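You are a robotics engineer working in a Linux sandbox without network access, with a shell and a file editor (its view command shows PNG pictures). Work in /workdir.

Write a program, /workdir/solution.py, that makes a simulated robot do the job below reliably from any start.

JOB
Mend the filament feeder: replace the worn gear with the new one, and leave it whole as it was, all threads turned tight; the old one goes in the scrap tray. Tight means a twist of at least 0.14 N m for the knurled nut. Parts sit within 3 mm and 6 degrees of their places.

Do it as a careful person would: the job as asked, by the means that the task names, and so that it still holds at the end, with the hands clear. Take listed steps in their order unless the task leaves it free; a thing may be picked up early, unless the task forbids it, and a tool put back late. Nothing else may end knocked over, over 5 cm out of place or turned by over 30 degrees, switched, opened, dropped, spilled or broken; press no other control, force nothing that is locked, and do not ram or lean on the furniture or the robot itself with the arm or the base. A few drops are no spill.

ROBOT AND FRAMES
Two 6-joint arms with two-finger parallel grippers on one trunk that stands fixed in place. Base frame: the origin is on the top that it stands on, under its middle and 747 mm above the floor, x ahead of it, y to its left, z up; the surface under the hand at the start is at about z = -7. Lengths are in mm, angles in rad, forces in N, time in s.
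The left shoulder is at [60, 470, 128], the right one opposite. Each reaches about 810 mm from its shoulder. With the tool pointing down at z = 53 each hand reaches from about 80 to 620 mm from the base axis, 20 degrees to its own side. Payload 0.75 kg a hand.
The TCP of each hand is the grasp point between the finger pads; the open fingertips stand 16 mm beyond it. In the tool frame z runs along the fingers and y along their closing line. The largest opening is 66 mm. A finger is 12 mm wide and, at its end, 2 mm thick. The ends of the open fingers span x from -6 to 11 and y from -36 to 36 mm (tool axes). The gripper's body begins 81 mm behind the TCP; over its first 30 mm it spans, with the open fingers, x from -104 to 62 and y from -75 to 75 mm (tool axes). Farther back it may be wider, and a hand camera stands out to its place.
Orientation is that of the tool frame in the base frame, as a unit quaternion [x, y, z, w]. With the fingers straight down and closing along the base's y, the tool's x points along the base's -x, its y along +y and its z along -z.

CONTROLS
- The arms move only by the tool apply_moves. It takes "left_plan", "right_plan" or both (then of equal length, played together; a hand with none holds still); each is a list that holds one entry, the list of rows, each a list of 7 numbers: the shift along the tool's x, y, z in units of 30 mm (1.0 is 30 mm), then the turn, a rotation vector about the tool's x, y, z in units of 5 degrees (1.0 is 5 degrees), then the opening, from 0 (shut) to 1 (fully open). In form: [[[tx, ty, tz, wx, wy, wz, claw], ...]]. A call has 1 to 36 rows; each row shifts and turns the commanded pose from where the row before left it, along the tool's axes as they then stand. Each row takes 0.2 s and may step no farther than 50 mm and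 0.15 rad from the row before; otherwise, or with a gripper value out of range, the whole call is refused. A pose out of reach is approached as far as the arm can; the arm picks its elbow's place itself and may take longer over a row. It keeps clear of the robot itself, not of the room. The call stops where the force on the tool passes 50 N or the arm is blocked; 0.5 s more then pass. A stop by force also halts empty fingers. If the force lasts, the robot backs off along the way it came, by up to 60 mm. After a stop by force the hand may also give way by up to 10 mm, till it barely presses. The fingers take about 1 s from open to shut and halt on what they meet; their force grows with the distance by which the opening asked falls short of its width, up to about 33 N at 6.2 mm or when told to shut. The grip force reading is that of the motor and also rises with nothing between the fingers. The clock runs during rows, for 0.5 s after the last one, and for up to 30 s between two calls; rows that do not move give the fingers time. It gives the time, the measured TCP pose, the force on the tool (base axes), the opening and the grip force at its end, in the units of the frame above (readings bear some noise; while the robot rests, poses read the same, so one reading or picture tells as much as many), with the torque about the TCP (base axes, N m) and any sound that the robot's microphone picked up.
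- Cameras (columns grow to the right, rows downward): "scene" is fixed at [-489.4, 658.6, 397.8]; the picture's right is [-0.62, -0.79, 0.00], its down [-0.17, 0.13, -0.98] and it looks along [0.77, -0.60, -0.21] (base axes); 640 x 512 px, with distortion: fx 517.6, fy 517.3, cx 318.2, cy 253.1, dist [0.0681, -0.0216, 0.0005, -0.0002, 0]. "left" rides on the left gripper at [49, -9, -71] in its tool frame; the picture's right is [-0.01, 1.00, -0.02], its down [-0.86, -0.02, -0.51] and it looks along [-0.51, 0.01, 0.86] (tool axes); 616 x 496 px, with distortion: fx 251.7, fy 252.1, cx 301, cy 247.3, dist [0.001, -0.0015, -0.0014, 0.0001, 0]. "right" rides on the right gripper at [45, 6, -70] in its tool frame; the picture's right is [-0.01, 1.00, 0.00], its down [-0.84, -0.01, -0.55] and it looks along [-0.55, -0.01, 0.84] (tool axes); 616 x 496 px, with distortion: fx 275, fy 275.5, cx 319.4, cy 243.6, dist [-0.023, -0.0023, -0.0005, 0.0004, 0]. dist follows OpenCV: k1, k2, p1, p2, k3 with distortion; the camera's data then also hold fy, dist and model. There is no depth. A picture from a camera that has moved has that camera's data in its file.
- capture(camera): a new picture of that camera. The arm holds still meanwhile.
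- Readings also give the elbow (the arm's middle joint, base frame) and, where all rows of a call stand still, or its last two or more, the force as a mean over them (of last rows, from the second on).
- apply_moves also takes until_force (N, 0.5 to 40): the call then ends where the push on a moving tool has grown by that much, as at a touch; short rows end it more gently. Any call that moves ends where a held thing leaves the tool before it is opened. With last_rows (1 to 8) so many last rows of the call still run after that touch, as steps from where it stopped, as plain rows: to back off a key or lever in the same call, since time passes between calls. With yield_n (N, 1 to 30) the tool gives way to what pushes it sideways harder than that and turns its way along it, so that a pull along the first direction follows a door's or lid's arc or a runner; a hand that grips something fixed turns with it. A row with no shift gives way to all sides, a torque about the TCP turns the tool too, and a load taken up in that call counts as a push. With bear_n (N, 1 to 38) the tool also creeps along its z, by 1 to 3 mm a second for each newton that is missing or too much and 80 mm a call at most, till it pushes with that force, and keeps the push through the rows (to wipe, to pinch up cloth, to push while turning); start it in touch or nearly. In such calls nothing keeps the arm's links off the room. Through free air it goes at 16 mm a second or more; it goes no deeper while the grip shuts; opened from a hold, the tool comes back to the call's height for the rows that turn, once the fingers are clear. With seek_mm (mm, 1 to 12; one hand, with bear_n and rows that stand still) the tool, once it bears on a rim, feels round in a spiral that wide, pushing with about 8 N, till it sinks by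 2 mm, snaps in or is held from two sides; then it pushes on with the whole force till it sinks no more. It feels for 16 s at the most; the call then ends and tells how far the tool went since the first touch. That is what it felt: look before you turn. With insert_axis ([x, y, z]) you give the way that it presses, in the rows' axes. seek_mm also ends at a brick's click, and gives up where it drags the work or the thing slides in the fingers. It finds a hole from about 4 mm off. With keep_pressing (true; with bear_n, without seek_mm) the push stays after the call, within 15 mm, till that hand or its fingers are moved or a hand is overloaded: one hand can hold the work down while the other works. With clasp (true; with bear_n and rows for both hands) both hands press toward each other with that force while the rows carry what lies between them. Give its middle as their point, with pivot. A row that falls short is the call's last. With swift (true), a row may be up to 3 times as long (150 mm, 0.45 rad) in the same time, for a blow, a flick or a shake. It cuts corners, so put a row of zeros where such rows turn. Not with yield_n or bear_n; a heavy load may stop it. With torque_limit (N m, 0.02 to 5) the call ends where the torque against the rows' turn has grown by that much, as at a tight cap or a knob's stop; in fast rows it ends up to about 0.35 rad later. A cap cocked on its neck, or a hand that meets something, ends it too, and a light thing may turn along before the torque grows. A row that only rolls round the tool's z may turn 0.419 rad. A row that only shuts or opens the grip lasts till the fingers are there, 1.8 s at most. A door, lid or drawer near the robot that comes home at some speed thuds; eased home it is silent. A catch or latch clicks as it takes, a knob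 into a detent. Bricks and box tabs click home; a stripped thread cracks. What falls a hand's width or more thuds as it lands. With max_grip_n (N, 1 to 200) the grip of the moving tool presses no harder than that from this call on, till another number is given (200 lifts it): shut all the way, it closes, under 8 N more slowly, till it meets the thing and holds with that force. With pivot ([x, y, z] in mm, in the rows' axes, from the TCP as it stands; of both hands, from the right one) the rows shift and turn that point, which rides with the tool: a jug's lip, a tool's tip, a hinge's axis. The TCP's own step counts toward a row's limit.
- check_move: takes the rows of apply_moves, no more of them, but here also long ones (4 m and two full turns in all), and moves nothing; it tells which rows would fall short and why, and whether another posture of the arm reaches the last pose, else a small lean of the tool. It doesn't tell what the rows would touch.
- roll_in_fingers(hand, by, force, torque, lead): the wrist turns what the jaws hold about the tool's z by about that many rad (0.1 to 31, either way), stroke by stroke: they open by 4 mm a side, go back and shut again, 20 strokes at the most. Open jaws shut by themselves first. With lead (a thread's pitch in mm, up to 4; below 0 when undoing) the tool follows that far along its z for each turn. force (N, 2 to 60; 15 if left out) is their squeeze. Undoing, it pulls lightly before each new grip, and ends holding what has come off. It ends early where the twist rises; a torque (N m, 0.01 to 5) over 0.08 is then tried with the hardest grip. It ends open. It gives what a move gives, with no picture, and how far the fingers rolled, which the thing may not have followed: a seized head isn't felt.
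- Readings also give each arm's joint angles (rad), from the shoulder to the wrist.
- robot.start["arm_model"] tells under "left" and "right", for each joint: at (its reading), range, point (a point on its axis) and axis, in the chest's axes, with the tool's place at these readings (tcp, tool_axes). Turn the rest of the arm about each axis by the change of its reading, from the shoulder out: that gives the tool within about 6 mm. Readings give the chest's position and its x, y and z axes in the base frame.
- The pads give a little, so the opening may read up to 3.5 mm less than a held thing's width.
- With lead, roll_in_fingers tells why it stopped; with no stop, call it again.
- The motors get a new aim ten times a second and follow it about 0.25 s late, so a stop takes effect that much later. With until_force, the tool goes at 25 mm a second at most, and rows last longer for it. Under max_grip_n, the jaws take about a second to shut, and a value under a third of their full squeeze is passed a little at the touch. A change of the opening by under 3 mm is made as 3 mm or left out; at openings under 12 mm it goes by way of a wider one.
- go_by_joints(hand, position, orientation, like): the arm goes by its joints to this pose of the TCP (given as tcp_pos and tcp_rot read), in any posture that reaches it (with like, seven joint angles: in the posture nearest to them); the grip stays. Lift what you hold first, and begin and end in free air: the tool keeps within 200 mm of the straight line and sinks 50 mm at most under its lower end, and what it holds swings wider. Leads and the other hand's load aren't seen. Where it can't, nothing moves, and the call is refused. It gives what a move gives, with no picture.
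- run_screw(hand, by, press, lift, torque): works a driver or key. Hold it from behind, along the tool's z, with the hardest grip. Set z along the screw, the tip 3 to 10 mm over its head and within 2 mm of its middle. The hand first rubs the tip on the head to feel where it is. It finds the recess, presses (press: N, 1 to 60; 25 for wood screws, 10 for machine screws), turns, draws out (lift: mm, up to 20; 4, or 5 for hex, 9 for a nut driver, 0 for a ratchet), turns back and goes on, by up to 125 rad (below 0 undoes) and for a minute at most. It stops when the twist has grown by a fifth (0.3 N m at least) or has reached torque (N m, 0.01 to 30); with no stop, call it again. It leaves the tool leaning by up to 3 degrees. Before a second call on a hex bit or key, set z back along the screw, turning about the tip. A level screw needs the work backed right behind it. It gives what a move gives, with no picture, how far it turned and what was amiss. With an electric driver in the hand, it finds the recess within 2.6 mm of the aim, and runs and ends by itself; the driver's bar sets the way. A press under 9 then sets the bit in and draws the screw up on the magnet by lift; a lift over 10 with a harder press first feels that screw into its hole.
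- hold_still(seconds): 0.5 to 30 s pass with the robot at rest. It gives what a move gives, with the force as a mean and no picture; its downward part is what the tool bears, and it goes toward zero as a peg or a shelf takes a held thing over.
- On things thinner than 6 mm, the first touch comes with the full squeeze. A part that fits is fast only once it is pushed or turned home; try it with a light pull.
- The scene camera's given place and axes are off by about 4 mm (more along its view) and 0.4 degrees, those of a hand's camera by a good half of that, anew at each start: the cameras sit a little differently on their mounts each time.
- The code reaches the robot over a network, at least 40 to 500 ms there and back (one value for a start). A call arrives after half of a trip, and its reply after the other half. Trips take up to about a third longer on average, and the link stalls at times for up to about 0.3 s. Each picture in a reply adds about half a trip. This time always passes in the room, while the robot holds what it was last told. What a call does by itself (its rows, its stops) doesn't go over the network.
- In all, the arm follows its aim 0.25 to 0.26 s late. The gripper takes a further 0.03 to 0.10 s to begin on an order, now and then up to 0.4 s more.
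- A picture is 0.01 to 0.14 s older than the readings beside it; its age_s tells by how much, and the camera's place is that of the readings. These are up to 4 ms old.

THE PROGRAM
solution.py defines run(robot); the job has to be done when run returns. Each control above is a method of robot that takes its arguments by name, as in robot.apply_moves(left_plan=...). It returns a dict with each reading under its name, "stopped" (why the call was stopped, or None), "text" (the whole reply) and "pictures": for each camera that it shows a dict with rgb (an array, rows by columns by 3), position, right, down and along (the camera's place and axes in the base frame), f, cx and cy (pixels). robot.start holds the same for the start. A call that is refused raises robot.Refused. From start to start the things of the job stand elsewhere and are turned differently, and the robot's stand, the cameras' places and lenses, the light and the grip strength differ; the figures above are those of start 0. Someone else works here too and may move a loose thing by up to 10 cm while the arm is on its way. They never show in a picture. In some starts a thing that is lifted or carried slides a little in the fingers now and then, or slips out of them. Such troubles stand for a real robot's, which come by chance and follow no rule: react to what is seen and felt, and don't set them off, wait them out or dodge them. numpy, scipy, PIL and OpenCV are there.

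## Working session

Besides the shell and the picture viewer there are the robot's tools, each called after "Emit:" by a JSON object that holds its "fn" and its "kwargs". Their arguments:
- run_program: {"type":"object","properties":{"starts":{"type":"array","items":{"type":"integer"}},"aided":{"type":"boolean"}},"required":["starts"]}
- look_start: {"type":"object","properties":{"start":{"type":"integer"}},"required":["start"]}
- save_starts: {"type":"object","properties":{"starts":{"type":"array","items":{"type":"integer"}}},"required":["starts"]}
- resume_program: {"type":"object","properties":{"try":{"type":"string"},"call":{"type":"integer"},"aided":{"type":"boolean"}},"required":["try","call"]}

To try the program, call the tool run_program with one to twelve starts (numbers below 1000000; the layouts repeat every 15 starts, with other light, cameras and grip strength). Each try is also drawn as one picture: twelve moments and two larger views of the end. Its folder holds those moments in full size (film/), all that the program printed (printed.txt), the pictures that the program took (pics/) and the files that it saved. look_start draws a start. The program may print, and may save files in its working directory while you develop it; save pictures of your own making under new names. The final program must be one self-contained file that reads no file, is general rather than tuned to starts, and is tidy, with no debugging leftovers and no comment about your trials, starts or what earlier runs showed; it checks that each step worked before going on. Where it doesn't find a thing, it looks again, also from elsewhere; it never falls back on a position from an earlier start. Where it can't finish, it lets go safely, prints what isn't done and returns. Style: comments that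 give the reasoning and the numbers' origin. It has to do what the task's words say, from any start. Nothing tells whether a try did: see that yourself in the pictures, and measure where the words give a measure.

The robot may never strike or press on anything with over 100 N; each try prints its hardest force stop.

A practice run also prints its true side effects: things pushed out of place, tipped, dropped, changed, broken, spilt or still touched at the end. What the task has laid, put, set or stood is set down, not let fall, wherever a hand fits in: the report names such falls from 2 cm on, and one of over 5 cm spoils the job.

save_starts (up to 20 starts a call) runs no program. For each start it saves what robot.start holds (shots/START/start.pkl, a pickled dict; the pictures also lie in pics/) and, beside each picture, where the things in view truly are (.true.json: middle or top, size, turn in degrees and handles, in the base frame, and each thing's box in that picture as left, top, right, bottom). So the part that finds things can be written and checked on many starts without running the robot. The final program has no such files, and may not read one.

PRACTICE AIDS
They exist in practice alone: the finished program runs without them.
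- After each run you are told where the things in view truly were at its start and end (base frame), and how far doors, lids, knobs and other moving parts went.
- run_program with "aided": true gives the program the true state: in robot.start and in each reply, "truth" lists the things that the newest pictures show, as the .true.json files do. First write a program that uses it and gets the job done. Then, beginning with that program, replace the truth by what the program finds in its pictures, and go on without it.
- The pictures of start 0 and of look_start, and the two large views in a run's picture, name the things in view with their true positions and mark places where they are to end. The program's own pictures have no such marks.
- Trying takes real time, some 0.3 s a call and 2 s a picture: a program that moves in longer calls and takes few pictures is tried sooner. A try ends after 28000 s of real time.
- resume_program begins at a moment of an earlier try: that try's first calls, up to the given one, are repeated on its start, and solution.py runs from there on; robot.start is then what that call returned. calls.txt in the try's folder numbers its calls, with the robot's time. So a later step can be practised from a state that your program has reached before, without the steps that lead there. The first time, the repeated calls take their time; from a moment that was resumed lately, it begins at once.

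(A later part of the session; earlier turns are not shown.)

```bash
cd /workdir && ls && wc -l src/*.py dev/*.py && cat src/10_geom.py src/20_shapes.py src/30_vision.py
```

```text
dev
pics
runs
shots
solution.py
src
start0
   80 src/10_geom.py
   94 src/20_shapes.py
  160 src/30_vision.py
   45 src/35_models.py
  220 src/40_arm.py
   27 src/45_calibration.py
   33 dev/base0.py
   24 dev/cal1.py
   14 dev/cal2.py
   29 dev/cal3.py
   33 dev/cal4.py
   12 dev/cal5.py
   42 dev/cal6.py
   14 dev/cal7.py
   22 dev/devlog.py
   13 dev/fr1.py
   17 dev/fr2.py
   13 dev/fr3.py
   15 dev/fr4.py
   62 dev/kin0.py
   12 dev/layouts.py
    5 dev/lib.py
   15 dev/meas.py
   24 dev/mont.py
   12 dev/stats.py
   32 dev/t_collect.py
   92 dev/v0.py
   27 dev/viz.py
   62 dev/xbase.py
 1250 total
import copy
import functools

import cv2
import numpy as np
from scipy.optimize import least_squares
from scipy.spatial.transform import Rotation

# ---------------------------------------------------------------------------
# Geometry. Poses are 4x4 matrices; lengths are mm and angles rad.
# ---------------------------------------------------------------------------

norm = np.linalg.norm
UP = np.array([0.0, 0.0, 1.0])


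def turn(vector):
    return cv2.Rodrigues(np.asarray(vector, float))[0]


def turn_of(matrix):
    return Rotation.from_matrix(matrix[:3, :3]).as_rotvec()


def pose(place=(0, 0, 0), rotation=None):
    out = np.eye(4)
    out[:3, 3] = place
    if rotation is not None:
        out[:3, :3] = rotation
    return out


def upright(place, yaw=0.0):
    return pose(place, turn([0, 0, yaw]))


def fingers_down(place, yaw, pitch=0.0):
    """A tool pose. The hand camera faces along yaw; pitch > 0 makes it look more steeply down."""
    return pose(place, turn([0, 0, yaw]) @ np.diag([-1.0, 1, -1]) @ turn([0, pitch, 0]))


def inverse(frame):
    return pose(-frame[:3, :3].T @ frame[:3, 3], frame[:3, :3].T)


def apply(frame, points):
    return np.asarray(points, float) @ frame[:3, :3].T + frame[:3, 3]


def shifted(frame, by):
    return pose(frame[:3, 3] + by, frame[:3, :3])


def nudge(step):
    """The pose of a small step: three shifts, then a rotation vector."""
    return pose(step[:3], turn(step[3:6]))


def step_of(frame):
    return np.r_[frame[:3, 3], turn_of(frame)]


def gap(start, goal):
    """Shift and turn from one pose to another, in the axes that both are given in."""
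    return np.r_[goal[:3, 3] - start[:3, 3], turn_of(goal[:3, :3] @ start[:3, :3].T)]


def yaw_of(frame):
    """Heading from the y axis, which is level both for upright parts and for the tool."""
    return np.arctan2(-frame[0, 1], frame[1, 1])


def wrap(angle, period=2 * np.pi):
    return (angle + period / 2) % period - period / 2


def heading(yaw):
    return np.array([np.cos(yaw), np.sin(yaw), 0.0])


# ---------------------------------------------------------------------------
# Shapes: sets of convex solids whose edges are matched to the pictures.
# ---------------------------------------------------------------------------

def unit(vectors):
    return vectors / norm(vectors, axis=-1, keepdims=True)


class Solid:
    """The convex body between two anticlockwise rings of corners, with points along its edges.

    The side edges of a smooth solid show only where they are its contour. A solid of
    weight 0 is not matched; it only hides what lies behind it."""

    def __init__(self, lower, upper, smooth=False, spacing=2.0, weight=1.0):
        self.lower, self.upper, self.style = lower, upper, (smooth, spacing, weight)
        up = unit(np.cross(upper[1] - upper[0], upper[2] - upper[1]))
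        outward = unit(np.cross(np.roll(lower, -1, 0) - lower, upper - lower))
        rows = []

        def edge(start, end, face, other_face, contour_only):
            count = max(1, round(norm(end - start) / spacing))
            for share in (np.arange(count) + 0.5) / count:
                rows.append([*start + share * (end - start), *unit(end - start), *face, *other_face,
                             contour_only, weight * norm(end - start) / count])

        for i in range(len(lower)):
            edge(upper[i - 1], upper[i], outward[i - 1], up, False)
            edge(lower[i - 1], lower[i], outward[i - 1], -up, False)
            edge(lower[i], upper[i], outward[i - 1], outward[i], smooth)
        rows = np.array(rows)
        self.points, self.tangents, self.face_a, self.face_b = (rows[:, k:k + 3] for k in (0, 3, 6, 9))
        self.smooth, self.lengths = rows[:, 12] > 0, rows[:, 13]
        self.normals = np.vstack([outward, up, -up])
        self.offsets = np.r_[(outward * lower).sum(1), upper[0] @ up, -lower[0] @ up]
        self.corners = np.vstack([lower, upper])

    def moved(self, frame):
        return Solid(apply(frame, self.lower), apply(frame, self.upper), *self.style)


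def level(outline, z):
    return np.c_[outline, np.full(len(outline), z)]


def rectangle(length, width, x=0.0, y=0.0):
    return np.array([[1, 1], [-1, 1], [-1, -1], [1, -1]]) * [length / 2, width / 2] + [x, y]


def circle(radius, x=0.0, sides=24):
    angles = np.arange(sides) * 2 * np.pi / sides
    return np.c_[x + radius * np.cos(angles), radius * np.sin(angles)]


def box(length, width, low, high, x=0.0, y=0.0, **more):
    outline = rectangle(length, width, x, y)
    return Solid(level(outline, low), level(outline, high), **more)


def drum(radius, low, high, x=0.0, **more):
    outline = circle(radius, x, 32 if radius > 7.5 else 16)
    return Solid(level(outline, low), level(outline, high), smooth=True, **more)


class Shape:
    def __init__(self, *solids):
        self.solids = solids
        for name in ("points", "tangents", "face_a", "face_b", "smooth", "lengths", "normals", "offsets", "corners"):
            setattr(self, name, np.concatenate([getattr(solid, name) for solid in solids]))
        self.first_face = np.cumsum([0] + [len(solid.offsets) for solid in solids[:-1]])

    def moved(self, frame):
        return Shape(*(solid.moved(frame) for solid in self.solids))

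    def __add__(self, other):
        return Shape(*self.solids, *other.solids)

    def hides(self, eye, points, margin=-0.05):
        """Which points lie behind the solids, grown by the margin. Shrunk by a hair, none hides its own edges."""
        rays = eye - points
        reach = norm(rays, axis=1, keepdims=True)
        slope = (rays / reach) @ self.normals.T + 1e-12
        cross = (self.offsets + margin - points @ self.normals.T) / slope
        enter = np.maximum.reduceat(np.where(slope < 0, cross, 0), self.first_face, axis=1)
        leave = np.minimum.reduceat(np.where(slope > 0, cross, reach), self.first_face, axis=1)
        return (np.minimum(leave, reach) > np.maximum(enter, 0)).any(1)

    def edges_seen_from(self, eye):
        rays = eye - self.points
        a, b = (rays * self.face_a).sum(1) > 0, (rays * self.face_b).sum(1) > 0
        index = np.flatnonzero(np.where(self.smooth, a != b, a | b) & (self.lengths > 0))
        return index[~self.hides(eye, self.points[index])]


# ---------------------------------------------------------------------------
# Vision: pictures, and fitting shapes to the edges in them.
# ---------------------------------------------------------------------------

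def camera_pose(picture):
    axes = np.transpose([picture["right"], picture["down"], picture["along"]])
    return pose(picture["position"], Rotation.from_matrix(axes).as_matrix())


class View:
    """A picture, the pose of its camera, and a mask of the pixels that the hand hides."""

    def __init__(self, picture, camera):
        self.rgb = picture["rgb"]
        self.image = cv2.GaussianBlur(self.rgb.astype(np.float32), (0, 0), 0.6)
        self.size = np.array(self.rgb.shape[1::-1])
        self.focal = np.array([picture["f"], picture.get("fy", picture["f"])])
        self.middle = np.array([picture["cx"], picture["cy"]])
        self.distortion = np.array(picture.get("dist", np.zeros(5)), float)
        self.camera = camera
        self.hidden = np.zeros(self.rgb.shape[:2], bool)

    def pixels(self, points):
        seen = apply(inverse(self.camera), points)
        depth = np.maximum(seen[..., 2], 1.0)
        x, y = seen[..., 0] / depth, seen[..., 1] / depth
        k1, k2, p1, p2, k3 = self.distortion
        r = x * x + y * y
        radial = r * (k1 + r * (k2 + r * k3))
        bend = np.stack([x * radial + 2 * p1 * x * y + p2 * (r + 2 * x * x),
                         y * radial + 2 * p2 * x * y + p1 * (r + 2 * y * y)], -1)
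        # The polynomial runs wild beyond the picture's corners, which lie at r < 3.
        return (np.stack([x, y], -1) + bend * (r < 3.5)[..., None]) * self.focal + self.middle

    def on_level(self, pixels, z):
        """Where the pixels' rays meet the height z."""
        matrix = np.array([[self.focal[0], 0, self.middle[0]], [0, self.focal[1], self.middle[1]], [0, 0, 1]])
        flat = cv2.undistortPoints(np.asarray(pixels, float).reshape(-1, 1, 2), matrix, self.distortion)[:, 0]
        rays = np.c_[flat, np.ones(len(flat))] @ self.camera[:3, :3].T
        return self.camera[:3, 3] + rays * (z - self.camera[2, 3]) / np.minimum(rays[:, 2:], -1e-3)

    def shows(self, pixels):
        inside = np.clip(pixels, 3, self.size - 4)
        return (inside == pixels).all(-1) & ~self.hidden[inside[..., 1].astype(int), inside[..., 0].astype(int)]

    def colours(self, pixels):
        grid = np.asarray(pixels, np.float32).reshape(len(pixels), -1, 2)
        found = cv2.remap(self.image, grid[..., 0], grid[..., 1], cv2.INTER_CUBIC, borderMode=cv2.BORDER_REPLICATE)
        return found.reshape(*pixels.shape[:-1], 3)

    def outline(self, shape, frame, grow=3):
        """The pixels that a shape covers."""
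        mask = np.zeros(self.hidden.shape, np.uint8)
        for solid in shape.solids:
            corners = np.round(self.pixels(apply(frame, solid.corners))).clip(-9999, 9999)
            cv2.fillConvexPoly(mask, cv2.convexHull(corners.astype(np.int32)), 1)
        return cv2.dilate(mask, np.ones((2 * grow + 1,) * 2, np.uint8)) > 0

    def without(self, shape, frame):
        """The same view with this shape's pixels counted as hidden too."""
        other = copy.copy(self)
        vars(other).pop("edge_maps", None)
        other.hidden = self.hidden | self.outline(shape, frame)
        return other

    def edge_maps(self):
        """For eight directions, how clearly the colour changes along that direction rather than across it."""
        dx, dy = cv2.Sobel(self.image, -1, 1, 0) / 8, cv2.Sobel(self.image, -1, 0, 1) / 8
        slopes = [norm(dx * float(np.cos(a)) + dy * float(np.sin(a)), axis=2) for a in np.arange(8) * np.pi / 8]
        usable = np.pad(~self.hidden[4:-4, 4:-4], 4)
        return np.array([cv2.GaussianBlur(np.clip((slopes[k] - slopes[k - 4]) / 12, 0, 1) * usable, (0, 0), 1.5)
                         for k in range(8)])


class Edges:
    """The points of a shape's edges that a view should show, with their normals in the picture."""

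    def __init__(self, view, shape, frame, hidden_too=False):
        index = shape.edges_seen_from(apply(inverse(frame), view.camera[:3, 3]))
        index = index[view.shows(view.pixels(apply(frame, shape.points[index]))) | hidden_too]
        self.view, self.points = view, shape.points[index]
        self.pixels = view.pixels(apply(frame, self.points))
        along = (view.pixels(apply(frame, self.points + 0.1 * shape.tangents[index])) - self.pixels) / 0.1 + 1e-9
        self.normals = unit(along[:, ::-1] * [1, -1])
        # Points under 3 px apart look at the same pixels, so they share one vote.
        self.votes = np.minimum(1, norm(along, axis=1) * shape.lengths[index] / 3)

    def offsets(self, frame):
        return ((self.view.pixels(apply(frame, self.points)) - self.pixels) * self.normals).sum(1)

    def steps(self, reach):
        """Place and clearness (0 to 1) of the four strongest colour steps along each normal."""
        if not len(self.pixels):
            return np.zeros((0, 4)), np.zeros((0, 4))
        places = np.arange(-reach - 1, reach + 1.01, 0.5)
        line = self.pixels[:, None] + places[:, None] * self.normals[:, None]
        profile = sum(self.view.colours(line + side * self.normals[:, None, ::-1] * [1, -1]) for side in (-1, 0, 1)) / 3
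        slope = norm(profile[:, 2:] - profile[:, :-2], axis=2)
        before, here, after = slope[:, :-2], slope[:, 1:-1], slope[:, 2:]
        peaks = np.where((here > before) & (here >= after), here, 0)
        places = places[2:-2] + np.clip(0.25 * (before - after) / np.minimum(before - 2 * here + after, -1e-6), -1, 1)
        best = np.argsort(-peaks, 1)[:, :4]
        # The cameras' grain alone gives slopes of up to about 3 grey levels a pixel.
        return np.take_along_axis(places, best, 1), np.clip((np.take_along_axis(peaks, best, 1) - 3) / 15, 0, 1)


NEAR = ((8, 4), (5, 2), (3, 1.2), (3, 0.7))  # stages of a fit: search reach and tolerance, in pixels
FAR = ((20, 10), (14, 6)) + NEAR


def fit(sightings, spread, stages=NEAR):
    """The parameters that lay the shapes' edges on edges in the pictures, and the support found for them.

    sightings(parameters) lists (view, shape, pose); the parameters are expected within spread of zero.
    Support is at most 0.77; a right fit gives 0.5 to 0.7, and chance some 0.2."""
    spread = np.asarray(spread, float)
    state, basis, support = np.zeros(len(spread)), np.eye(len(spread)), 0.0
    for reach, tolerance in stages:
        edges = [Edges(*sighting) for sighting in sightings(state * spread)]
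        votes = np.concatenate([e.votes for e in edges])
        if votes.sum() < 5:
            return state * spread, 0.0
        places, clearness = (np.concatenate(part) for part in zip(*(e.steps(reach) for e in edges)))
        jacobian = np.transpose([np.concatenate([e.offsets(frame) for e, (_, _, frame) in
                                                 zip(edges, sightings((state + 1e-3 * b) * spread))]) / 1e-3 for b in basis])
        step = np.zeros(len(spread))
        for _ in range(6):
            pull = clearness * np.exp(-0.5 * ((places - (jacobian @ step)[:, None]) / tolerance) ** 2) + 1e-12
            trust = votes * pull.sum(1) / (pull.sum(1) + 0.3)
            weighted = jacobian.T * trust / (2 * tolerance) ** 2
            step = np.linalg.solve(weighted @ jacobian + basis, weighted @ ((pull * places).sum(1) / pull.sum(1)) - state)
        state, support = state + step, trust.sum() / votes.sum()
    return state * spread, support


def fit_pose(views, shape, frame, spread, stages=NEAR):
    """Fit one shape; spread is given as shifts and turns in the shape's own axes."""
    step, support = fit(lambda x: [(view, shape, frame @ nudge(x)) for view in views], spread, stages)
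    return frame @ nudge(step), support


def search(view, shape, frame, reach, yaws=(0.0,)):
    """Slide the shape over the level, up to reach mm each way and at these turns; gives the best pose and its match."""
    stride = 2 * norm(apply(frame, shape.corners.mean(0)) - view.camera[:3, 3]) / view.focal[0]  # two pixels
    ticks = np.arange(-np.ceil(reach / stride), np.ceil(reach / stride) + 1) * stride
    shifts = level(np.reshape(np.meshgrid(ticks, ticks), (2, -1)).T, 0)
    best = frame, 0.0
    for yaw in yaws:
        turned = frame @ upright([0, 0, 0], yaw)
        edges = Edges(view, shape, turned, hidden_too=True)
        directions = np.round(np.arctan2(edges.normals[:, 1], edges.normals[:, 0]) * 8 / np.pi).astype(int) % 8
        for batch in np.array_split(shifts, 1 + len(shifts) // 1000):
            pixels = view.pixels(apply(turned, edges.points) + batch[:, None]).clip(0, view.size - 1).round().astype(int)
            scores = view.edge_maps[directions, pixels[..., 1], pixels[..., 0]] @ edges.votes / (edges.votes.sum() + 1)
            if scores.max() > best[1]:
                best = shifted(turned, batch[scores.argmax()]), scores.max()
    return best
```

```bash
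cd /workdir && cat src/35_models.py src/40_arm.py src/45_calibration.py
```

```text
# ---------------------------------------------------------------------------
# Models. All sizes were measured from hand-camera pictures, to about 0.3 mm.
# ---------------------------------------------------------------------------

FULL_OPENING = 66.0
TIP = 16.0  # the fingertips stand this far beyond the TCP


@functools.lru_cache(maxsize=None)
def fingers(opening, length):
    """The last so many mm of both fingers, in the tool frame."""
    end = TIP - 0.7  # the rounded tip looks this much shorter
    at_tip = np.array([-1.8, 8.3, 0.0, 1.1])  # x from, x to, inner face, outer face
    flare = np.array([-0.353, 0.189, 0.095, 0.463])  # their change for each mm back from the tip

    def section(side, back):
        x0, x1, inner, outer = at_tip + back * flare
        return level(rectangle(x1 - x0, outer - inner, (x0 + x1) / 2, side * (opening + inner + outer) / 2), end - back)

    shape = Shape(*(Solid(section(side, length), section(side, 0), spacing=length / 20) for side in (1, -1)))
    shape.lengths[shape.points[:, 2] < end - length + 0.01] = 0  # the cut is no real edge
    return shape


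def feeder_body():
    """Origin: the middle of the foot, on the table. x runs along the cover, away from the idler."""
    solids = [box(129, 99, 0, 13), box(42, 42, 13, 47, x=SHAFT, weight=0), box(93, 53, 47.3, 54),  # foot, motor, plate
              drum(8, 54, 66, x=-18.5, weight=0)]  # idler
    for side in (1, -1):
        across = pose([-10, 0, 58], turn([-side * np.pi / 2, 0, 0]))
        solids += [drum(7, 54, 76, x=side * STUD, weight=0.5),  # pillar
                   box(9.3, 12, 54, 62.8, x=-10, y=side * 20.5),  # filament guide, with its tube and cap
                   drum(3.7, 26.5, 35, weight=0).moved(across), drum(3.3, 35, 37.8).moved(across)]
    return Shape(*solids)


SHAFT, STUD = 2.0, 38.0  # x of the motor's shaft and of the two studs
SHAPES = {
    "gear": Shape(drum(10.7, 0, 20)),
    "cover": Shape(box(94, 36, 0, 8)),
    "nut": Shape(drum(7, 0, 4, weight=0), drum(10.9, 4, 13), drum(2.7, 12, 13)),
    "knob": Shape(drum(13.75, 0, 14)),
}


# ---------------------------------------------------------------------------
# An arm: its kinematics, and moves that allow for the friction in its joints.
# ---------------------------------------------------------------------------

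class Trouble(Exception):
    """A step that did not work and that its own retries could not put right."""


JOINTS = [0, 1, 3, 4, 5, 6]  # the third of the seven readings belongs to no joint
# A joint stays put until its aim leads it by about this much (half the measured width of
# its hysteresis loop, taken at the low end so that a move rather falls short than overshoots).
PLAY = np.array([2.5, 11.5, 7.0, 3.0, 3.0, 1.0]) / 1000
MAX_ROWS = 36
TIPS = pose([0, 0, TIP])


class Arm:
    def __init__(self, robot, side):
        self.robot, self.side = robot, side
        model, chest = robot.start["arm_model"][side], np.array(robot.start["chest position"])
        self.zero = np.array(model["at"])[JOINTS]
        self.limits = np.array(model["range"])[JOINTS]
        self.pivots = np.array(model["point"])[JOINTS] + chest
        self.axes = np.array(model["axis"])[JOINTS]
        self.axes /= norm(self.axes, axis=1, keepdims=True)
        self.tool_at_zero = pose(model["tcp"] + chest, Rotation.from_matrix(np.transpose(model["tool_axes"])).as_matrix())
        self.sense = np.sign(self.axes[0, 2])  # the left arm counts its waist and rolls the other way
        self.shoulder = self.pivots[1]
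        self.offsets = np.zeros(6)  # true minus read joint angles, found by calibration
        self.claw = FULL_OPENING
        self.take_in(robot.start)
        self.aim = self.joints.copy()  # rows are steps from the commanded pose, so that is tracked
        self.sag = np.zeros(6)  # where a joint would rest without friction, minus its aim
        self.given_mount = inverse(self.chain(self.joints)[0]) @ camera_pose(robot.start["pictures"][side])
        self.mount = self.given_mount

    def chain(self, joints):
        """The tool's pose and its Jacobian."""
        frame, axes, pivots = np.eye(4), [], []
        for axis, pivot, angle in zip(self.axes, self.pivots, joints - self.zero):
            axes.append(frame[:3, :3] @ axis)
            pivots.append(apply(frame, pivot))
            rotation = turn(axis * angle)
            frame = frame @ pose(pivot - rotation @ pivot, rotation)
        tool = frame @ self.tool_at_zero
        return tool, np.vstack([np.cross(axes, tool[:3, 3] - pivots).T, np.transpose(axes)])

    def azimuth(self, place):
        return np.arctan2(place[1] - self.shoulder[1], place[0] - self.shoulder[0])

    def solve(self, goal, near=None):
        """The readings at which the tool truly has this pose, or None if it is out of reach."""
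        if near is None:
            out = self.azimuth(goal[:3, 3])
            near = np.array([self.sense * out, 0.3, 1.5, 0, 1.3, self.sense * wrap(out - yaw_of(goal))])
        joints = near + self.offsets
        lever = np.array([1, 1, 1, 200, 200, 200.0])  # the hand is 200 mm long
        for _ in range(40):
            tool, jacobian = self.chain(joints)
            miss, jacobian = gap(tool, goal) * lever, jacobian * lever[:, None]
            if np.abs(miss).max() < 0.01:
                joints = joints - self.offsets
                inside = (joints > self.limits[:, 0] + 0.1) & (joints < self.limits[:, 1] - 0.05)
                return joints if inside.all() else None
            step = np.linalg.solve(jacobian.T @ jacobian + np.eye(6), jacobian.T @ miss)
            joints = joints + step * min(1, 0.4 / np.abs(step).max())
        return None

    def take_in(self, reply):
        """Keep a reply's readings. The angles are rounded to 1 mrad; the TCP reading refines them."""
        self.reply = reply
        joints = np.array(reply[self.side + "_joint angles"])[JOINTS]
        tool, jacobian = self.chain(joints)
        read = pose(reply[self.side + "_tcp_pos"], Rotation.from_quat(reply[self.side + "_tcp_rot"]).as_matrix())
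        trust = 1 / np.array([0.1, 0.1, 0.1, 0.001, 0.001, 0.001])
        jacobian = jacobian * trust[:, None]
        self.joints = joints + np.linalg.solve(jacobian.T @ jacobian + np.eye(6) / 0.0004 ** 2,
                                               jacobian.T @ (gap(tool, read) * trust))
        self.opening = reply[self.side + "_opening"]
        self.force = np.array(reply[self.side + "_ft_force"])
        self.twist = reply[self.side + "_wrist_torque"][2]

    @property
    def tool(self):
        return self.chain(self.joints + self.offsets)[0]

    def line(self, start, goal, stride):
        """Poses from start to goal. The hand turns the way that keeps its wrist off the end stop."""
        ends = [self.azimuth(f[:3, 3]) + wrap(yaw_of(f) - self.azimuth(f[:3, 3])) for f in (start, goal)]
        spin = ends[1] - ends[0]
        lean = turn_of(start[:3, :3].T @ turn([0, 0, -spin]) @ goal[:3, :3])
        shift = goal[:3, 3] - start[:3, 3]
        count = int(np.ceil(max(norm(shift) / stride, (abs(spin) + norm(lean)) / 0.11, 1)))
        return [pose(start[:3, 3] + t * shift, turn([0, 0, t * spin]) @ start[:3, :3] @ turn(t * lean))
                for t in np.arange(1, count + 1) / count]

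    def plan(self, goals, stride):
        path, start = [self.joints], self.tool
        for goal in goals:
            for frame in self.line(start, goal, stride):
                path.append(self.solve(frame, path[-1]))
                if path[-1] is None:
                    raise Trouble(f"the {self.side} arm can't reach {np.round(frame[:3, 3])}")
            start = goal
        return path

    def rows_for(self, aims):
        frames = [self.chain(aim)[0] for aim in [self.aim] + aims]
        return [self.row(step_of(inverse(a) @ b)) for a, b in zip(frames, frames[1:])]

    def row(self, step=(0, 0, 0, 0, 0, 0)):
        units = [30.0] * 3 + [np.radians(5)] * 3
        return [float(v) for v in np.divide(step, units)] + [float(self.claw / FULL_OPENING)]

    def play(self, rows, **options):
        """Run rows; tells whether all of them were carried out as given."""
        for first in range(0, len(rows), MAX_ROWS):
            reply = self.robot.apply_moves(**{self.side + "_plan": [rows[first:first + MAX_ROWS]]}, **options)
            self.take_in(reply)
            if reply["stopped"] or any("approached as far" in key for key in reply):
                self.aim = self.joints.copy()  # a stop takes the command back to where the tool is
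                return False
        return True

    def follow(self, path, exact, **options):
        """Run along joint positions. An exact run aims each joint ahead by its play, the way that it has to go."""
        lead, aims, rest = self.aim + self.sag - self.joints, [], self.joints
        for joints in path[1:]:
            moving = np.abs(joints - rest) > 0.0006
            lead, rest = np.where(moving, np.sign(joints - rest) * PLAY, lead), np.where(moving, joints, rest)
            aims.append(joints + lead * exact - self.sag)
        if not self.play(self.rows_for(aims), **options):
            return False
        self.aim = aims[-1]
        # A joint that slid slowly along trails by its whole play; of any other, only the bounds are known.
        slid = exact & ((self.joints - path[0]) * np.sign(lead) > 0.002)
        lead = np.where(slid, lead, np.clip(self.aim + self.sag - self.joints, -PLAY, PLAY))
        self.sag = self.joints + lead - self.aim
        return True

    def move(self, *goals, stride=30.0, exact=False, **options):
        """Go through the goals on straight lines, stride mm a row."""
        return self.follow(self.plan(goals, stride), exact, **options)

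    def aim_at(self, *aims):
        if self.play(self.rows_for(list(aims))):
            self.aim = aims[-1]

    def relax(self):
        """Aim each joint at the middle of its play: the arm then neither presses nor creeps when it is shaken."""
        self.aim_at(self.joints - self.sag)

    def miss(self, goal):
        return gap(self.tool @ TIPS, goal @ TIPS)

    def trim(self, miss):
        """Take out a small sideways miss with the wrist alone. A dying wiggle frees it from its friction."""
        tool, jacobian = self.chain(self.joints + self.offsets)
        sideways = jacobian[:2, 3:] + np.cross(jacobian[3:, 3:].T, tool[:3, 2] * TIP).T[:2]
        step = np.linalg.solve(np.vstack([sideways, jacobian[5, 3:]]), miss[[0, 1, 5]])
        aim = self.joints + np.r_[0, 0, 0, step] - self.sag
        self.aim_at(*(aim + np.array([0, 0, 0, 1, 1, 0]) * mrad / 1000 for mrad in (7, -6, 5, -4, 3, 0)))
        self.sag[3:] = (self.sag[3:] + 2 * (self.joints - self.aim)[3:]) / 3

    def settle(self, goal, within=0.5, height=1.2):
        """Correct until the fingertips are at the goal, sideways and in height.

        The big joints move in jerks of about a millimetre, so the last 3.5 mm are left to the wrist."""
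        trimmed = False
        for attempt in range(8):
            miss = self.miss(goal)
            if attempt < 5 and (norm(miss[:2]) > 3.5 or abs(miss[2]) > height or norm(miss[3:]) > 0.03):
                self.move(goal, stride=2.0, exact=True)
                trimmed = False
            elif trimmed and norm(miss[:2]) < within or norm(miss[:2]) > 8:
                return
            else:
                self.trim(miss)
                trimmed = True

    @property
    def wrist(self):
        return self.sense * self.joints[5]

    def roll_to(self, wrist, stride=0.41, **options):
        """Turn the last joint alone; a positive turn tightens."""
        by = wrist - self.wrist
        count = int(abs(by) / stride) + 1
        if not self.play([self.row([0, 0, 0, 0, 0, by / count])] * count, **options):
            return False
        self.aim = self.aim + np.r_[0, 0, 0, 0, 0, self.sense * by]
        return True

    def set_claw(self, opening):
        self.claw = min(opening, FULL_OPENING)
        self.play([self.row()] * 2)

    def view_of(self, picture, joints, opening):
        tool = self.chain(joints + self.offsets)[0]
        view = View(picture, tool @ self.mount)
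        view.hidden = view.outline(fingers(round(opening), 75), tool)
        return view

    def shoot(self):
        return self.robot.capture(camera=self.side)["pictures"][self.side], self.joints, self.opening

    def look(self):
        return self.view_of(*self.shoot())

    def find_mount(self, pictures):
        """The camera's given place is some 2.5 mm off; the open fingers in its pictures tell the true one."""
        tool, shape = fingers_down([0, 0, 0], 0), fingers(FULL_OPENING, 40)
        views = [View(picture, tool @ self.given_mount) for picture in pictures]
        guess = pose(np.median([search(view, shape, tool, 8)[0][:3, 3] for view in views], 0), tool[:3, :3])
        found, support = fit_pose(views, shape, guess, [4, 4, 4, 0.004, 0.004, 0.004], FAR)
        if support < 0.4:
            raise Trouble(f"the {self.side} camera does not show the fingers clearly")
        self.mount = inverse(found) @ views[0].camera


# How far the joints' readings are from their true angles, start by start (measured spread).
OFFSET_SPREAD = np.array([0.015, 0.012, 0.012, 0.05, 0.025, 0.05])


def calibrate(arm, sightings, feeder, feeder_spread):
    """Find the arm's joint offsets from views of the feeder, which stands upright and still.

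    sightings lists (joints, the feeder's pose in the camera's frame). feeder_spread tells how well its
    x, y, z, yaw and size are known. Gives its pose, its size relative to the model, and each view's error in mm."""
    top = pose([0, 0, 90])  # where the work is done, and where the pictures fix the pose best

    def errors(x):
        size = np.diag([1, 1, 1, 1 + x[10]])  # a larger feeder that looks the same is farther away
        return np.array([gap(feeder @ upright(x[6:9], x[9]) @ top,
                             arm.chain(joints + x[:6])[0] @ arm.mount @ pose((seen @ size)[:3, 3], seen[:3, :3]) @ top)
                         for joints, seen in sightings])

    def misfit(state):
        scaled = (errors(state * spread) / [0.3, 0.3, 0.3, 0.004, 0.004, 0.003]).ravel()
        return np.r_[scaled / (1 + (scaled / 2) ** 2) ** 0.25, state]  # damps the pull of a bad view

    spread = np.r_[OFFSET_SPREAD, feeder_spread]
    x = least_squares(misfit, np.zeros(11)).x * spread
    arm.offsets = x[:6]
    return feeder @ upright(x[6:9], x[9]), 1 + x[10], norm(errors(x)[:, :3], axis=1)
```

```bash
cd /workdir && cat dev/lib.py dev/viz.py dev/devlog.py dev/xbase.py dev/last.sh; tail -n 120 solution.py; ls runs
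```

```text
import glob as _g, sys, pickle, json, time
for _f in sorted(_g.glob('/workdir/src/*.py')): exec(compile(open(_f).read(),_f,'exec'))
sys.path.insert(0,'/workdir/dev')
from devlog import *
exec(open('/workdir/dev/viz.py').read())
def draw(v,items,crop=None,sc=2,gam=0.7,mask=False,text=None):
    im=(255*(v.rgb/255.)**gam).astype(np.uint8)
    if mask: im[v.hidden]=im[v.hidden]//2+np.array([60,0,0],np.uint8)
    if crop is not None and len(crop)==3:
        u,w=np.clip(v.pixels(np.array(crop[0],float)),[crop[1],crop[2]],v.size-[crop[1],crop[2]]).astype(int); crop=(u-crop[1],w-crop[2],u+crop[1],w+crop[2])
    l,t,r,b=crop or (0,0,im.shape[1],im.shape[0])
    im=cv2.resize(im[t:b,l:r],None,fx=sc,fy=sc,interpolation=cv2.INTER_CUBIC if sc>=1 else cv2.INTER_AREA)
    for (sh,M),col in zip(items,[(0,255,0),(255,0,255),(0,255,255),(255,0,0)]*3):
        for p in Edges(v,sh,M).pixels:
            q=(p-[l,t]+0.5)*sc-0.5
            cv2.circle(im,(int(round(q[0])),int(round(q[1]))),1 if sc>1.2 else 0,col,-1)
    if text: cv2.putText(im,text,(3,14),0,.5,(0,0,0),3); cv2.putText(im,text,(3,14),0,.5,(0,255,255),1)
    return im
def save(ims,cols,out='/tmp/a.png'):
    h=max(i.shape[0] for i in ims); w=max(i.shape[1] for i in ims)
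    W=np.zeros((h*((len(ims)+cols-1)//cols),w*cols,3),np.uint8)
    for i,im in enumerate(ims): W[i//cols*h:i//cols*h+im.shape[0],i%cols*w:i%cols*w+im.shape[1]]=im
    cv2.imwrite(out,W[...,::-1])
class Fake:
    def __init__(s,start): s.start=start
def looks(run):
    L=load(run); out=[]
    for e,n in zip(L,L[1:]):
        if e['name']=='capture' and n['name']=='note' and 'camera' in n['kw']:
            k=n['kw']; v=View(list(e['r']['pictures'].values())[0],k['camera']); v.hidden=v.outline(fingers(round(k['opening']),75),k['tool'])
            v.k=k; v.tag=e['tag']; v.n=e['n']; v.truth=e['r'].get('truth'); out.append(v)
    return out
"""development-only wrapper that records every call"""
import pickle, time, numpy as np
np.set_printoptions(precision=2, suppress=True, linewidth=220)
class Logged:
    def __init__(s, robot):
        s._r=robot; s.start=robot.start; s.Refused=robot.Refused; s.n=0; s.tag=''
        s._f=open('log.pkl','wb'); s._dump('start',{},robot.start)
    def _dump(s,name,kw,r):
        pickle.dump(dict(n=s.n,name=name,kw=kw,r=r,tag=s.tag),s._f); s._f.flush()
    def note(s,/,**kw): s._dump('note',kw,None)
    def __getattr__(s,name):
        f=getattr(s._r,name)
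        def g(**kw):
            r=f(**kw); s.n+=1; s._dump(name,kw,r); return r
        return g
def load(d):
    out=[]
    with open(d+'/log.pkl','rb') as f:
        while True:
            try: out.append(pickle.load(f))
            except Exception: break
    return out
exec(open('/workdir/dev/lib.py').read())
SEATS=dict(knob=('knob',[2,0,87]),nutp=('nut',[38,0,84]),nutm=('nut',[-38,0,84]),cover=('cover',[0,0,76]),gear=('gear',[2,0,54]))
class X:
    def __init__(x,robot):
        x.robot=robot=Logged(robot); sys.stdout=open('out.txt','w',buffering=1)
        x.tr=tr={t['name']:t for t in robot.start['truth']}; t=tr['feeder body']
        x.F=x.F0=upright([*t['centre'][:2],t['foot_top_z'][0]],np.radians(t['yaw'])); x.on=set(SEATS); x.scale(.965)
        x.a=a=Arm(robot,'right' if x.F[1,3]<0 else 'left'); g=x.g=1 if a.side=='left' else -1
        f=apply(x.F,[0,0,78]); az=x.az=a.azimuth(f); shots=[]
        for yaw,back,h in [(az+g*.3,110,150),(az+g*.3,0,130),(az+g*1.3,0,60),(az+g*2.5,10,60),(az+g*.1,30,50)]:
            a.move(fingers_down(f+[0,0,h]-back*heading(yaw),yaw)); shots.append(a.shoot())
        a.find_mount([s[0] for s in shots]); S=[]
        for s in shots:
            v=a.view_of(*s); fr,m=search(v,x.model(),x.F,25 if not S else 12,(-.1,-.05,0,.05,.1) if not S else (0,)); fr,sup=fit_pose([v],x.model(),fr,[20]*3+[.1]*3,NEAR*2); S.append((s[1],inverse(v.camera)@fr)); print('cal',round(m,2),round(sup,2),end=' ')
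            x.F,k,e=calibrate(a,S,x.F0,[30,30,6,.2,.03])
        x.scale(x.s*k)
        print('offsets',np.degrees(a.offsets),'dF',gap(x.F0,x.F)[:3],'s',x.s,sum(t['size'][:2])/230,e)
        fy=yaw_of(x.F); x.yaw=az+g*1.0+wrap(fy-az-g*1.0,np.pi)
    def scale(x,s):
        x.s=s; S=np.diag([s,s,s,1]); x.body=feeder_body().moved(S); x.sh={k:v.moved(S) for k,v in SHAPES.items()}
        x.seated={n:x.sh[k].moved(pose(np.array(p)*s)) for n,(k,p) in SEATS.items()}
    def model(x): return sum((x.seated[n] for n in sorted(x.on)),x.body)
    def seat(x,n): return apply(x.F,np.array(SEATS[n][1])*x.s)
    def look(x,tag):
        x.robot.tag=tag; a=x.a; r=x.robot.capture(camera=a.side); x.truth=r.get('truth',[])
        v=a.view_of(r['pictures'][a.side],a.joints,a.opening)
        x.robot.note(camera=v.camera,tool=a.tool,F=x.F,s=x.s,opening=a.opening,q=a.joints,on=set(x.on)); return v
    def tell(x,*names):
        for t in x.truth:
            if any(n in t['name'] for n in names) and 'centre' in t: print('   T',t['name'],t['centre'],t['yaw'],t['tilt'])
    def refit(x,tag,held=None):
        v=x.look(tag); w=v.without(*held) if held else v
        fr,sup=fit_pose([w],x.model(),x.F,[3,3,3,.005,.005,.02]); top=apply(fr,[0,0,90]); F=upright(top-[0,0,90],yaw_of(fr))
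        print('refit',tag,round(sup,2),gap(x.F,F)*[1,1,1,57,57,57]); x.F=F; return v
    def rep(x,tag,goal=None):
        a=x.a; r=a.reply; s=a.side
        print(x.robot.n,tag,'t',r['time'],'err' if goal is not None else 'at',a.tool[:3,3]-(goal if goal is not None else 0),'F',a.force,'T',r[s+'_wrist_torque'],'op',a.opening,r[s+'_grasp_force'],(r['stopped'] or '')[:70],
              {k:v for k,v in r.items() if not k.startswith(('left_','right_','chest','stopped')) and k not in('time','stopped','text','pictures','truth','stops so far') and 'joints allow' not in k})
    def go(x,p,**k): return x.a.move(fingers_down(p,x.yaw),**k)
    def checkpoint(x):
        r=x.robot; x.robot=x.a.robot=None; a=x.a
        pickle.dump(({k:v for k,v in x.__dict__.items() if k not in('a','body','sh','seated')},a.__dict__),open(f'ck{r.n}.pkl','wb')); x.robot=x.a.robot=r; print('CHECKPOINT',r.n)
    @staticmethod
    def resume(robot,f):
        x=X.__new__(X); d,ad=pickle.load(open('/workdir/runs/'+f,'rb')); x.__dict__.update(d); x.a=Arm.__new__(Arm); x.a.__dict__.update(ad); x.robot=x.a.robot=Logged(robot); x.scale(x.s)
        x.robot.n=int(f.split('ck')[-1][:-4]); sys.stdout=open('out.txt','w',buffering=1); return x
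    def roll(x,by,step=.41,**k):
        a=x.a; n=int(np.ceil(abs(by)/step)); ok=a.play([a.row([0,0,0,0,0,by/n])]*n,**k)
        if ok: a.aim=a.aim+np.r_[0,0,0,0,0,by*np.sign(a.axes[0,2])]
        else: a.aim=a.joints.copy()
        return ok
    def wrist(x): return x.a.joints[5]*np.sign(x.a.axes[0,2])
    def st(x,p,**k):
        n=x.robot.n; g=fingers_down(p,x.yaw); x.a.settle(g,**k); print('  settle',x.robot.n-n,x.a.miss(g)*[1,1,1,57,57,57])
    def spots(x):
        a=x.a; G=np.reshape(np.meshgrid(np.arange(40,380,10.),np.arange(-300,300,10.)),(2,-1)).T; c=np.minimum(norm(G,axis=1)-90,norm(G-x.F[:2,3],axis=1)-110)
        for n,t in x.tr.items():
            if 'centre' in t: q=apply(inverse(upright(t['centre'],np.radians(t['yaw']))),level(G,0))[:,:2]; c=np.minimum(c,norm(np.maximum(np.abs(q)-np.array(t['size'][:2])/2,0),axis=1))
        r=norm(G-a.shoulder[:2],axis=1); out={}
        for n,rad in (('cover',50),('nutp',12),('nutm',12),('knob',14)):
            i=np.argmin(np.where((c>rad+30)&(r>230)&(r<540),norm(G-x.F[:2,3],axis=1)+.3*r,1e9)); out[n]=np.r_[G[i],x.F[2,3]]; c=np.minimum(c,norm(G-G[i],axis=1)-rad)
        print(out); return out
#!/bin/bash
# newest run directories (or the newest of one start)
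n=$(ls /workdir/runs | cut -d_ -f1 | sort -n | tail -1)
if [ -n "$1" ]; then ls -d /workdir/runs/*_start$1 | sort | tail -1; else ls -dv /workdir/runs/${n}_*; fi
exec(open('/workdir/dev/xbase.py').read())
def run(robot):
    x=X.resume(robot,'013_start0/ck242.pkl'); a=x.a; robot=x.robot; s=x.s; spots=x.spot; wy=x.wy; robot.n=244; a.take_in(robot.start); a.aim=a.joints-a.sag
    HOLD=dict(knob=2,nutp=4,nutm=4,cover=1,gear=10.5); W=dict(knob=27.5,nutp=22,nutm=22,cover=36,gear=21.5); high=x.F[2,3]+135
    def around(tag):
        for d in (1.6,3): a.move(fingers_down([*x.F[:2,3],high]+10*heading(wy+d),wy+d)); x.look(tag)
    def held(n,yaw):
        v=x.look(n+' held'); sh=x.sh[SEATS[n][0]]; f,m=search(v,sh,upright(a.tool[:3,3]-[0,0,16+HOLD[n]],yaw),5); f,sup=fit_pose([v],sh,f,[3,3,1,.01,.01,.05]); print('  held',round(sup,2),apply(inverse(a.tool),f[:3,3]),f[:2,2]*57); return sh,f
    a.claw=66; around('open'); n='gear'; x.yaw=wy; up=np.array([0,0,16+HOLD[n]]); p=x.seat(n)+up
    a.claw=W[n]+16; x.go([*p[:2],high],exact=True); x.refit(n+' hover'); p=x.seat(n)+up
    x.go(p,stride=4,exact=True); x.st(p); a.set_claw(0); x.rep('shut',p); x.on.remove(n)
    x.go(p+[0,0,6],stride=2,exact=True); x.rep('up',p); x.go([*p[:2],high+5],stride=4,exact=True); x.rep('up',p); held(n,0); x.tell('worn','body')
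    q=spots[n]+up; x.yaw=a.azimuth(q)+x.g*.5; x.go([*q[:2],high+5]); x.go(q+[0,0,12],exact=True); x.go(q+[0,0,-8],stride=1.5,exact=True,until_force=4); x.rep('touch',q)
    a.set_claw(W[n]+14); a.move(shifted(a.tool,[0,0,20]),exact=True,stride=5); x.look('worn left'); x.go([*q[:2],high])
    a.claw=66; around('bare'); t=x.tr['new gear']; q=np.r_[t['centre'][:2],t['foot_top_z'][0]]+gap(x.F0,x.F)[:3]*[0,0,1]; spots['gear']=fingers_down(q+up,a.azimuth(q))
    for n in ('gear','cover','nutp','knob'):
        print('=====',n); up=np.array([0,0,16+HOLD[n]]); q=spots[n][:3,3]; x.yaw=yaw_of(spots[n]); sh=x.sh[SEATS[n][0]]; a.claw=W[n]+20
        x.go([*q[:2],high]); x.go(q+[0,0,22],exact=True); v=x.look(n+' lying'); f,m=search(v,sh,upright(q-up,x.yaw),15); f,sup=fit_pose([v],sh,f,[3,3,1,1e-6,1e-6,.05]); print('  seen',round(sup,2),f[:3,3]+up-q)
        q=f[:3,3]+up; x.go(q,stride=4,exact=True); x.st(q); a.set_claw(0); x.go([*q[:2],high+5],stride=15)
        x.yaw=yaw_of(x.F)+np.pi*round((wy-yaw_of(x.F))/np.pi); p=np.r_[x.seat(n)[:2],x.F[2,3]+97*s]; x.go(p+up+[0,0,18]); x.go(p+up+[0,0,5],exact=True,stride=4)
        for off in ([0,0],[0,.8],[0,-.8],[1.6,0],[-1.6,0],[0,2.5],None):
            sh,f=held(n,x.yaw); grip=inverse(a.tool)@f; x.refit(n,(sh,f)); p=np.r_[x.seat(n)[:2],x.F[2,3]+97*s]
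            if n=='cover': x.yaw=yaw_of(a.tool)+wrap(yaw_of(x.F)-yaw_of(f),np.pi)
            c=p+x.F[:3,:2]@(off or [0,0])-apply(fingers_down([0,0,0],x.yaw),grip[:3,3]); x.go(c+[0,0,2],stride=1.5,exact=True); x.st(c+[0,0,2],within=.35)
            x.go(c+[0,0,-7 if off else x.seat(n)[2]-p[2]-3],stride=1.5,exact=True,until_force=9); print(off,'->',(apply(a.tool,grip[:3,3])-p)@x.F[:3,:3],a.force,bool(a.reply['stopped']),a.reply.get('heard'))
            if off: x.go(c+[0,0,6],stride=2,exact=True)
        x.look('in'); x.tell(n[:3],'body'); x.checkpoint()
        a.move(shifted(a.tool,[0,0,-25]),stride=1.5,until_force=25); print('press',apply(a.tool,grip[:3,3])-x.seat(n),a.force,bool(a.reply['stopped']),a.reply.get('heard'))
        a.set_claw(W[n]+14); x.go([*a.tool[:2,3],high],stride=8,exact=True); x.look('done'); x.tell(n[:3]); x.on.add(n)
002_start2
003_start2
003_start4
004_start10
004_start2
004_start4
005_start0
005_start1
005_start10
005_start12
005_start3
005_start5
005_start7
005_start9
008_start0
008_start10
009_start0
010_start0
011_start0
012_start10
012_start14
012_start3
013_start0
013_start14
014_start14
015_start0
016_start0
```

```bash
cd /workdir && cat runs/016_start0/out.txt | cut -c1-220 | head -60; ls runs/016_start0; tail -5 runs/016_start0/calls.txt
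```

```text
refit gear hover 0.56 [-0.    0.05 -0.42  0.    0.    0.2 ]
  settle 1 [ 0.03  0.13 -0.5   0.1  -0.03  0.08]
253 shut t 361.4 err [-0.   -0.17  0.49] F [ 0.8  0.5 -0.5] T [0.16, -0.02, 0.0] op 20.0 32.7  {}
254 up t 362.7 err [-0.16  0.27  5.2 ] F [-0.9  0.  -4.4] T [0.22, -0.1, 0.0] op 20.0 33.4  {}
255 up t 366.2 err [ 0.08  1.06 62.16] F [ 0.3  0.6 -4.2] T [0.18, -0.07, 0.01] op 20.0 32.9  {}
  held 0.67 [-1.52 -0.09 28.11] [ 0.07 -0.25]
   T feeder body [141.0, -94.0, 40.0] -40.0 0
   T worn gear [143.0, -94.0, 118.0] -40.0 0
259 touch t 373.1 err [ 0.29 -0.95  1.42] F [0.7 0.5 0.6] T [0.17, -0.2, 0.03] op 20.0 33.3 stopped in row 9 (right hand): the force on the tool changed by as muc {}
===== gear
  seen 0.12 [5.72 2.17 0.04]
  settle 8 [-0.1  -1.37 -6.31 -0.22  0.01 -0.04]
calls.txt
film
film.png
log.pkl
out.txt
pics
printed.txt
solution.py
276 395.9 s apply_moves
277 397.8 s apply_moves
278 399.6 s apply_moves
279 401.4 s apply_moves
280 402.8 s apply_moves
```

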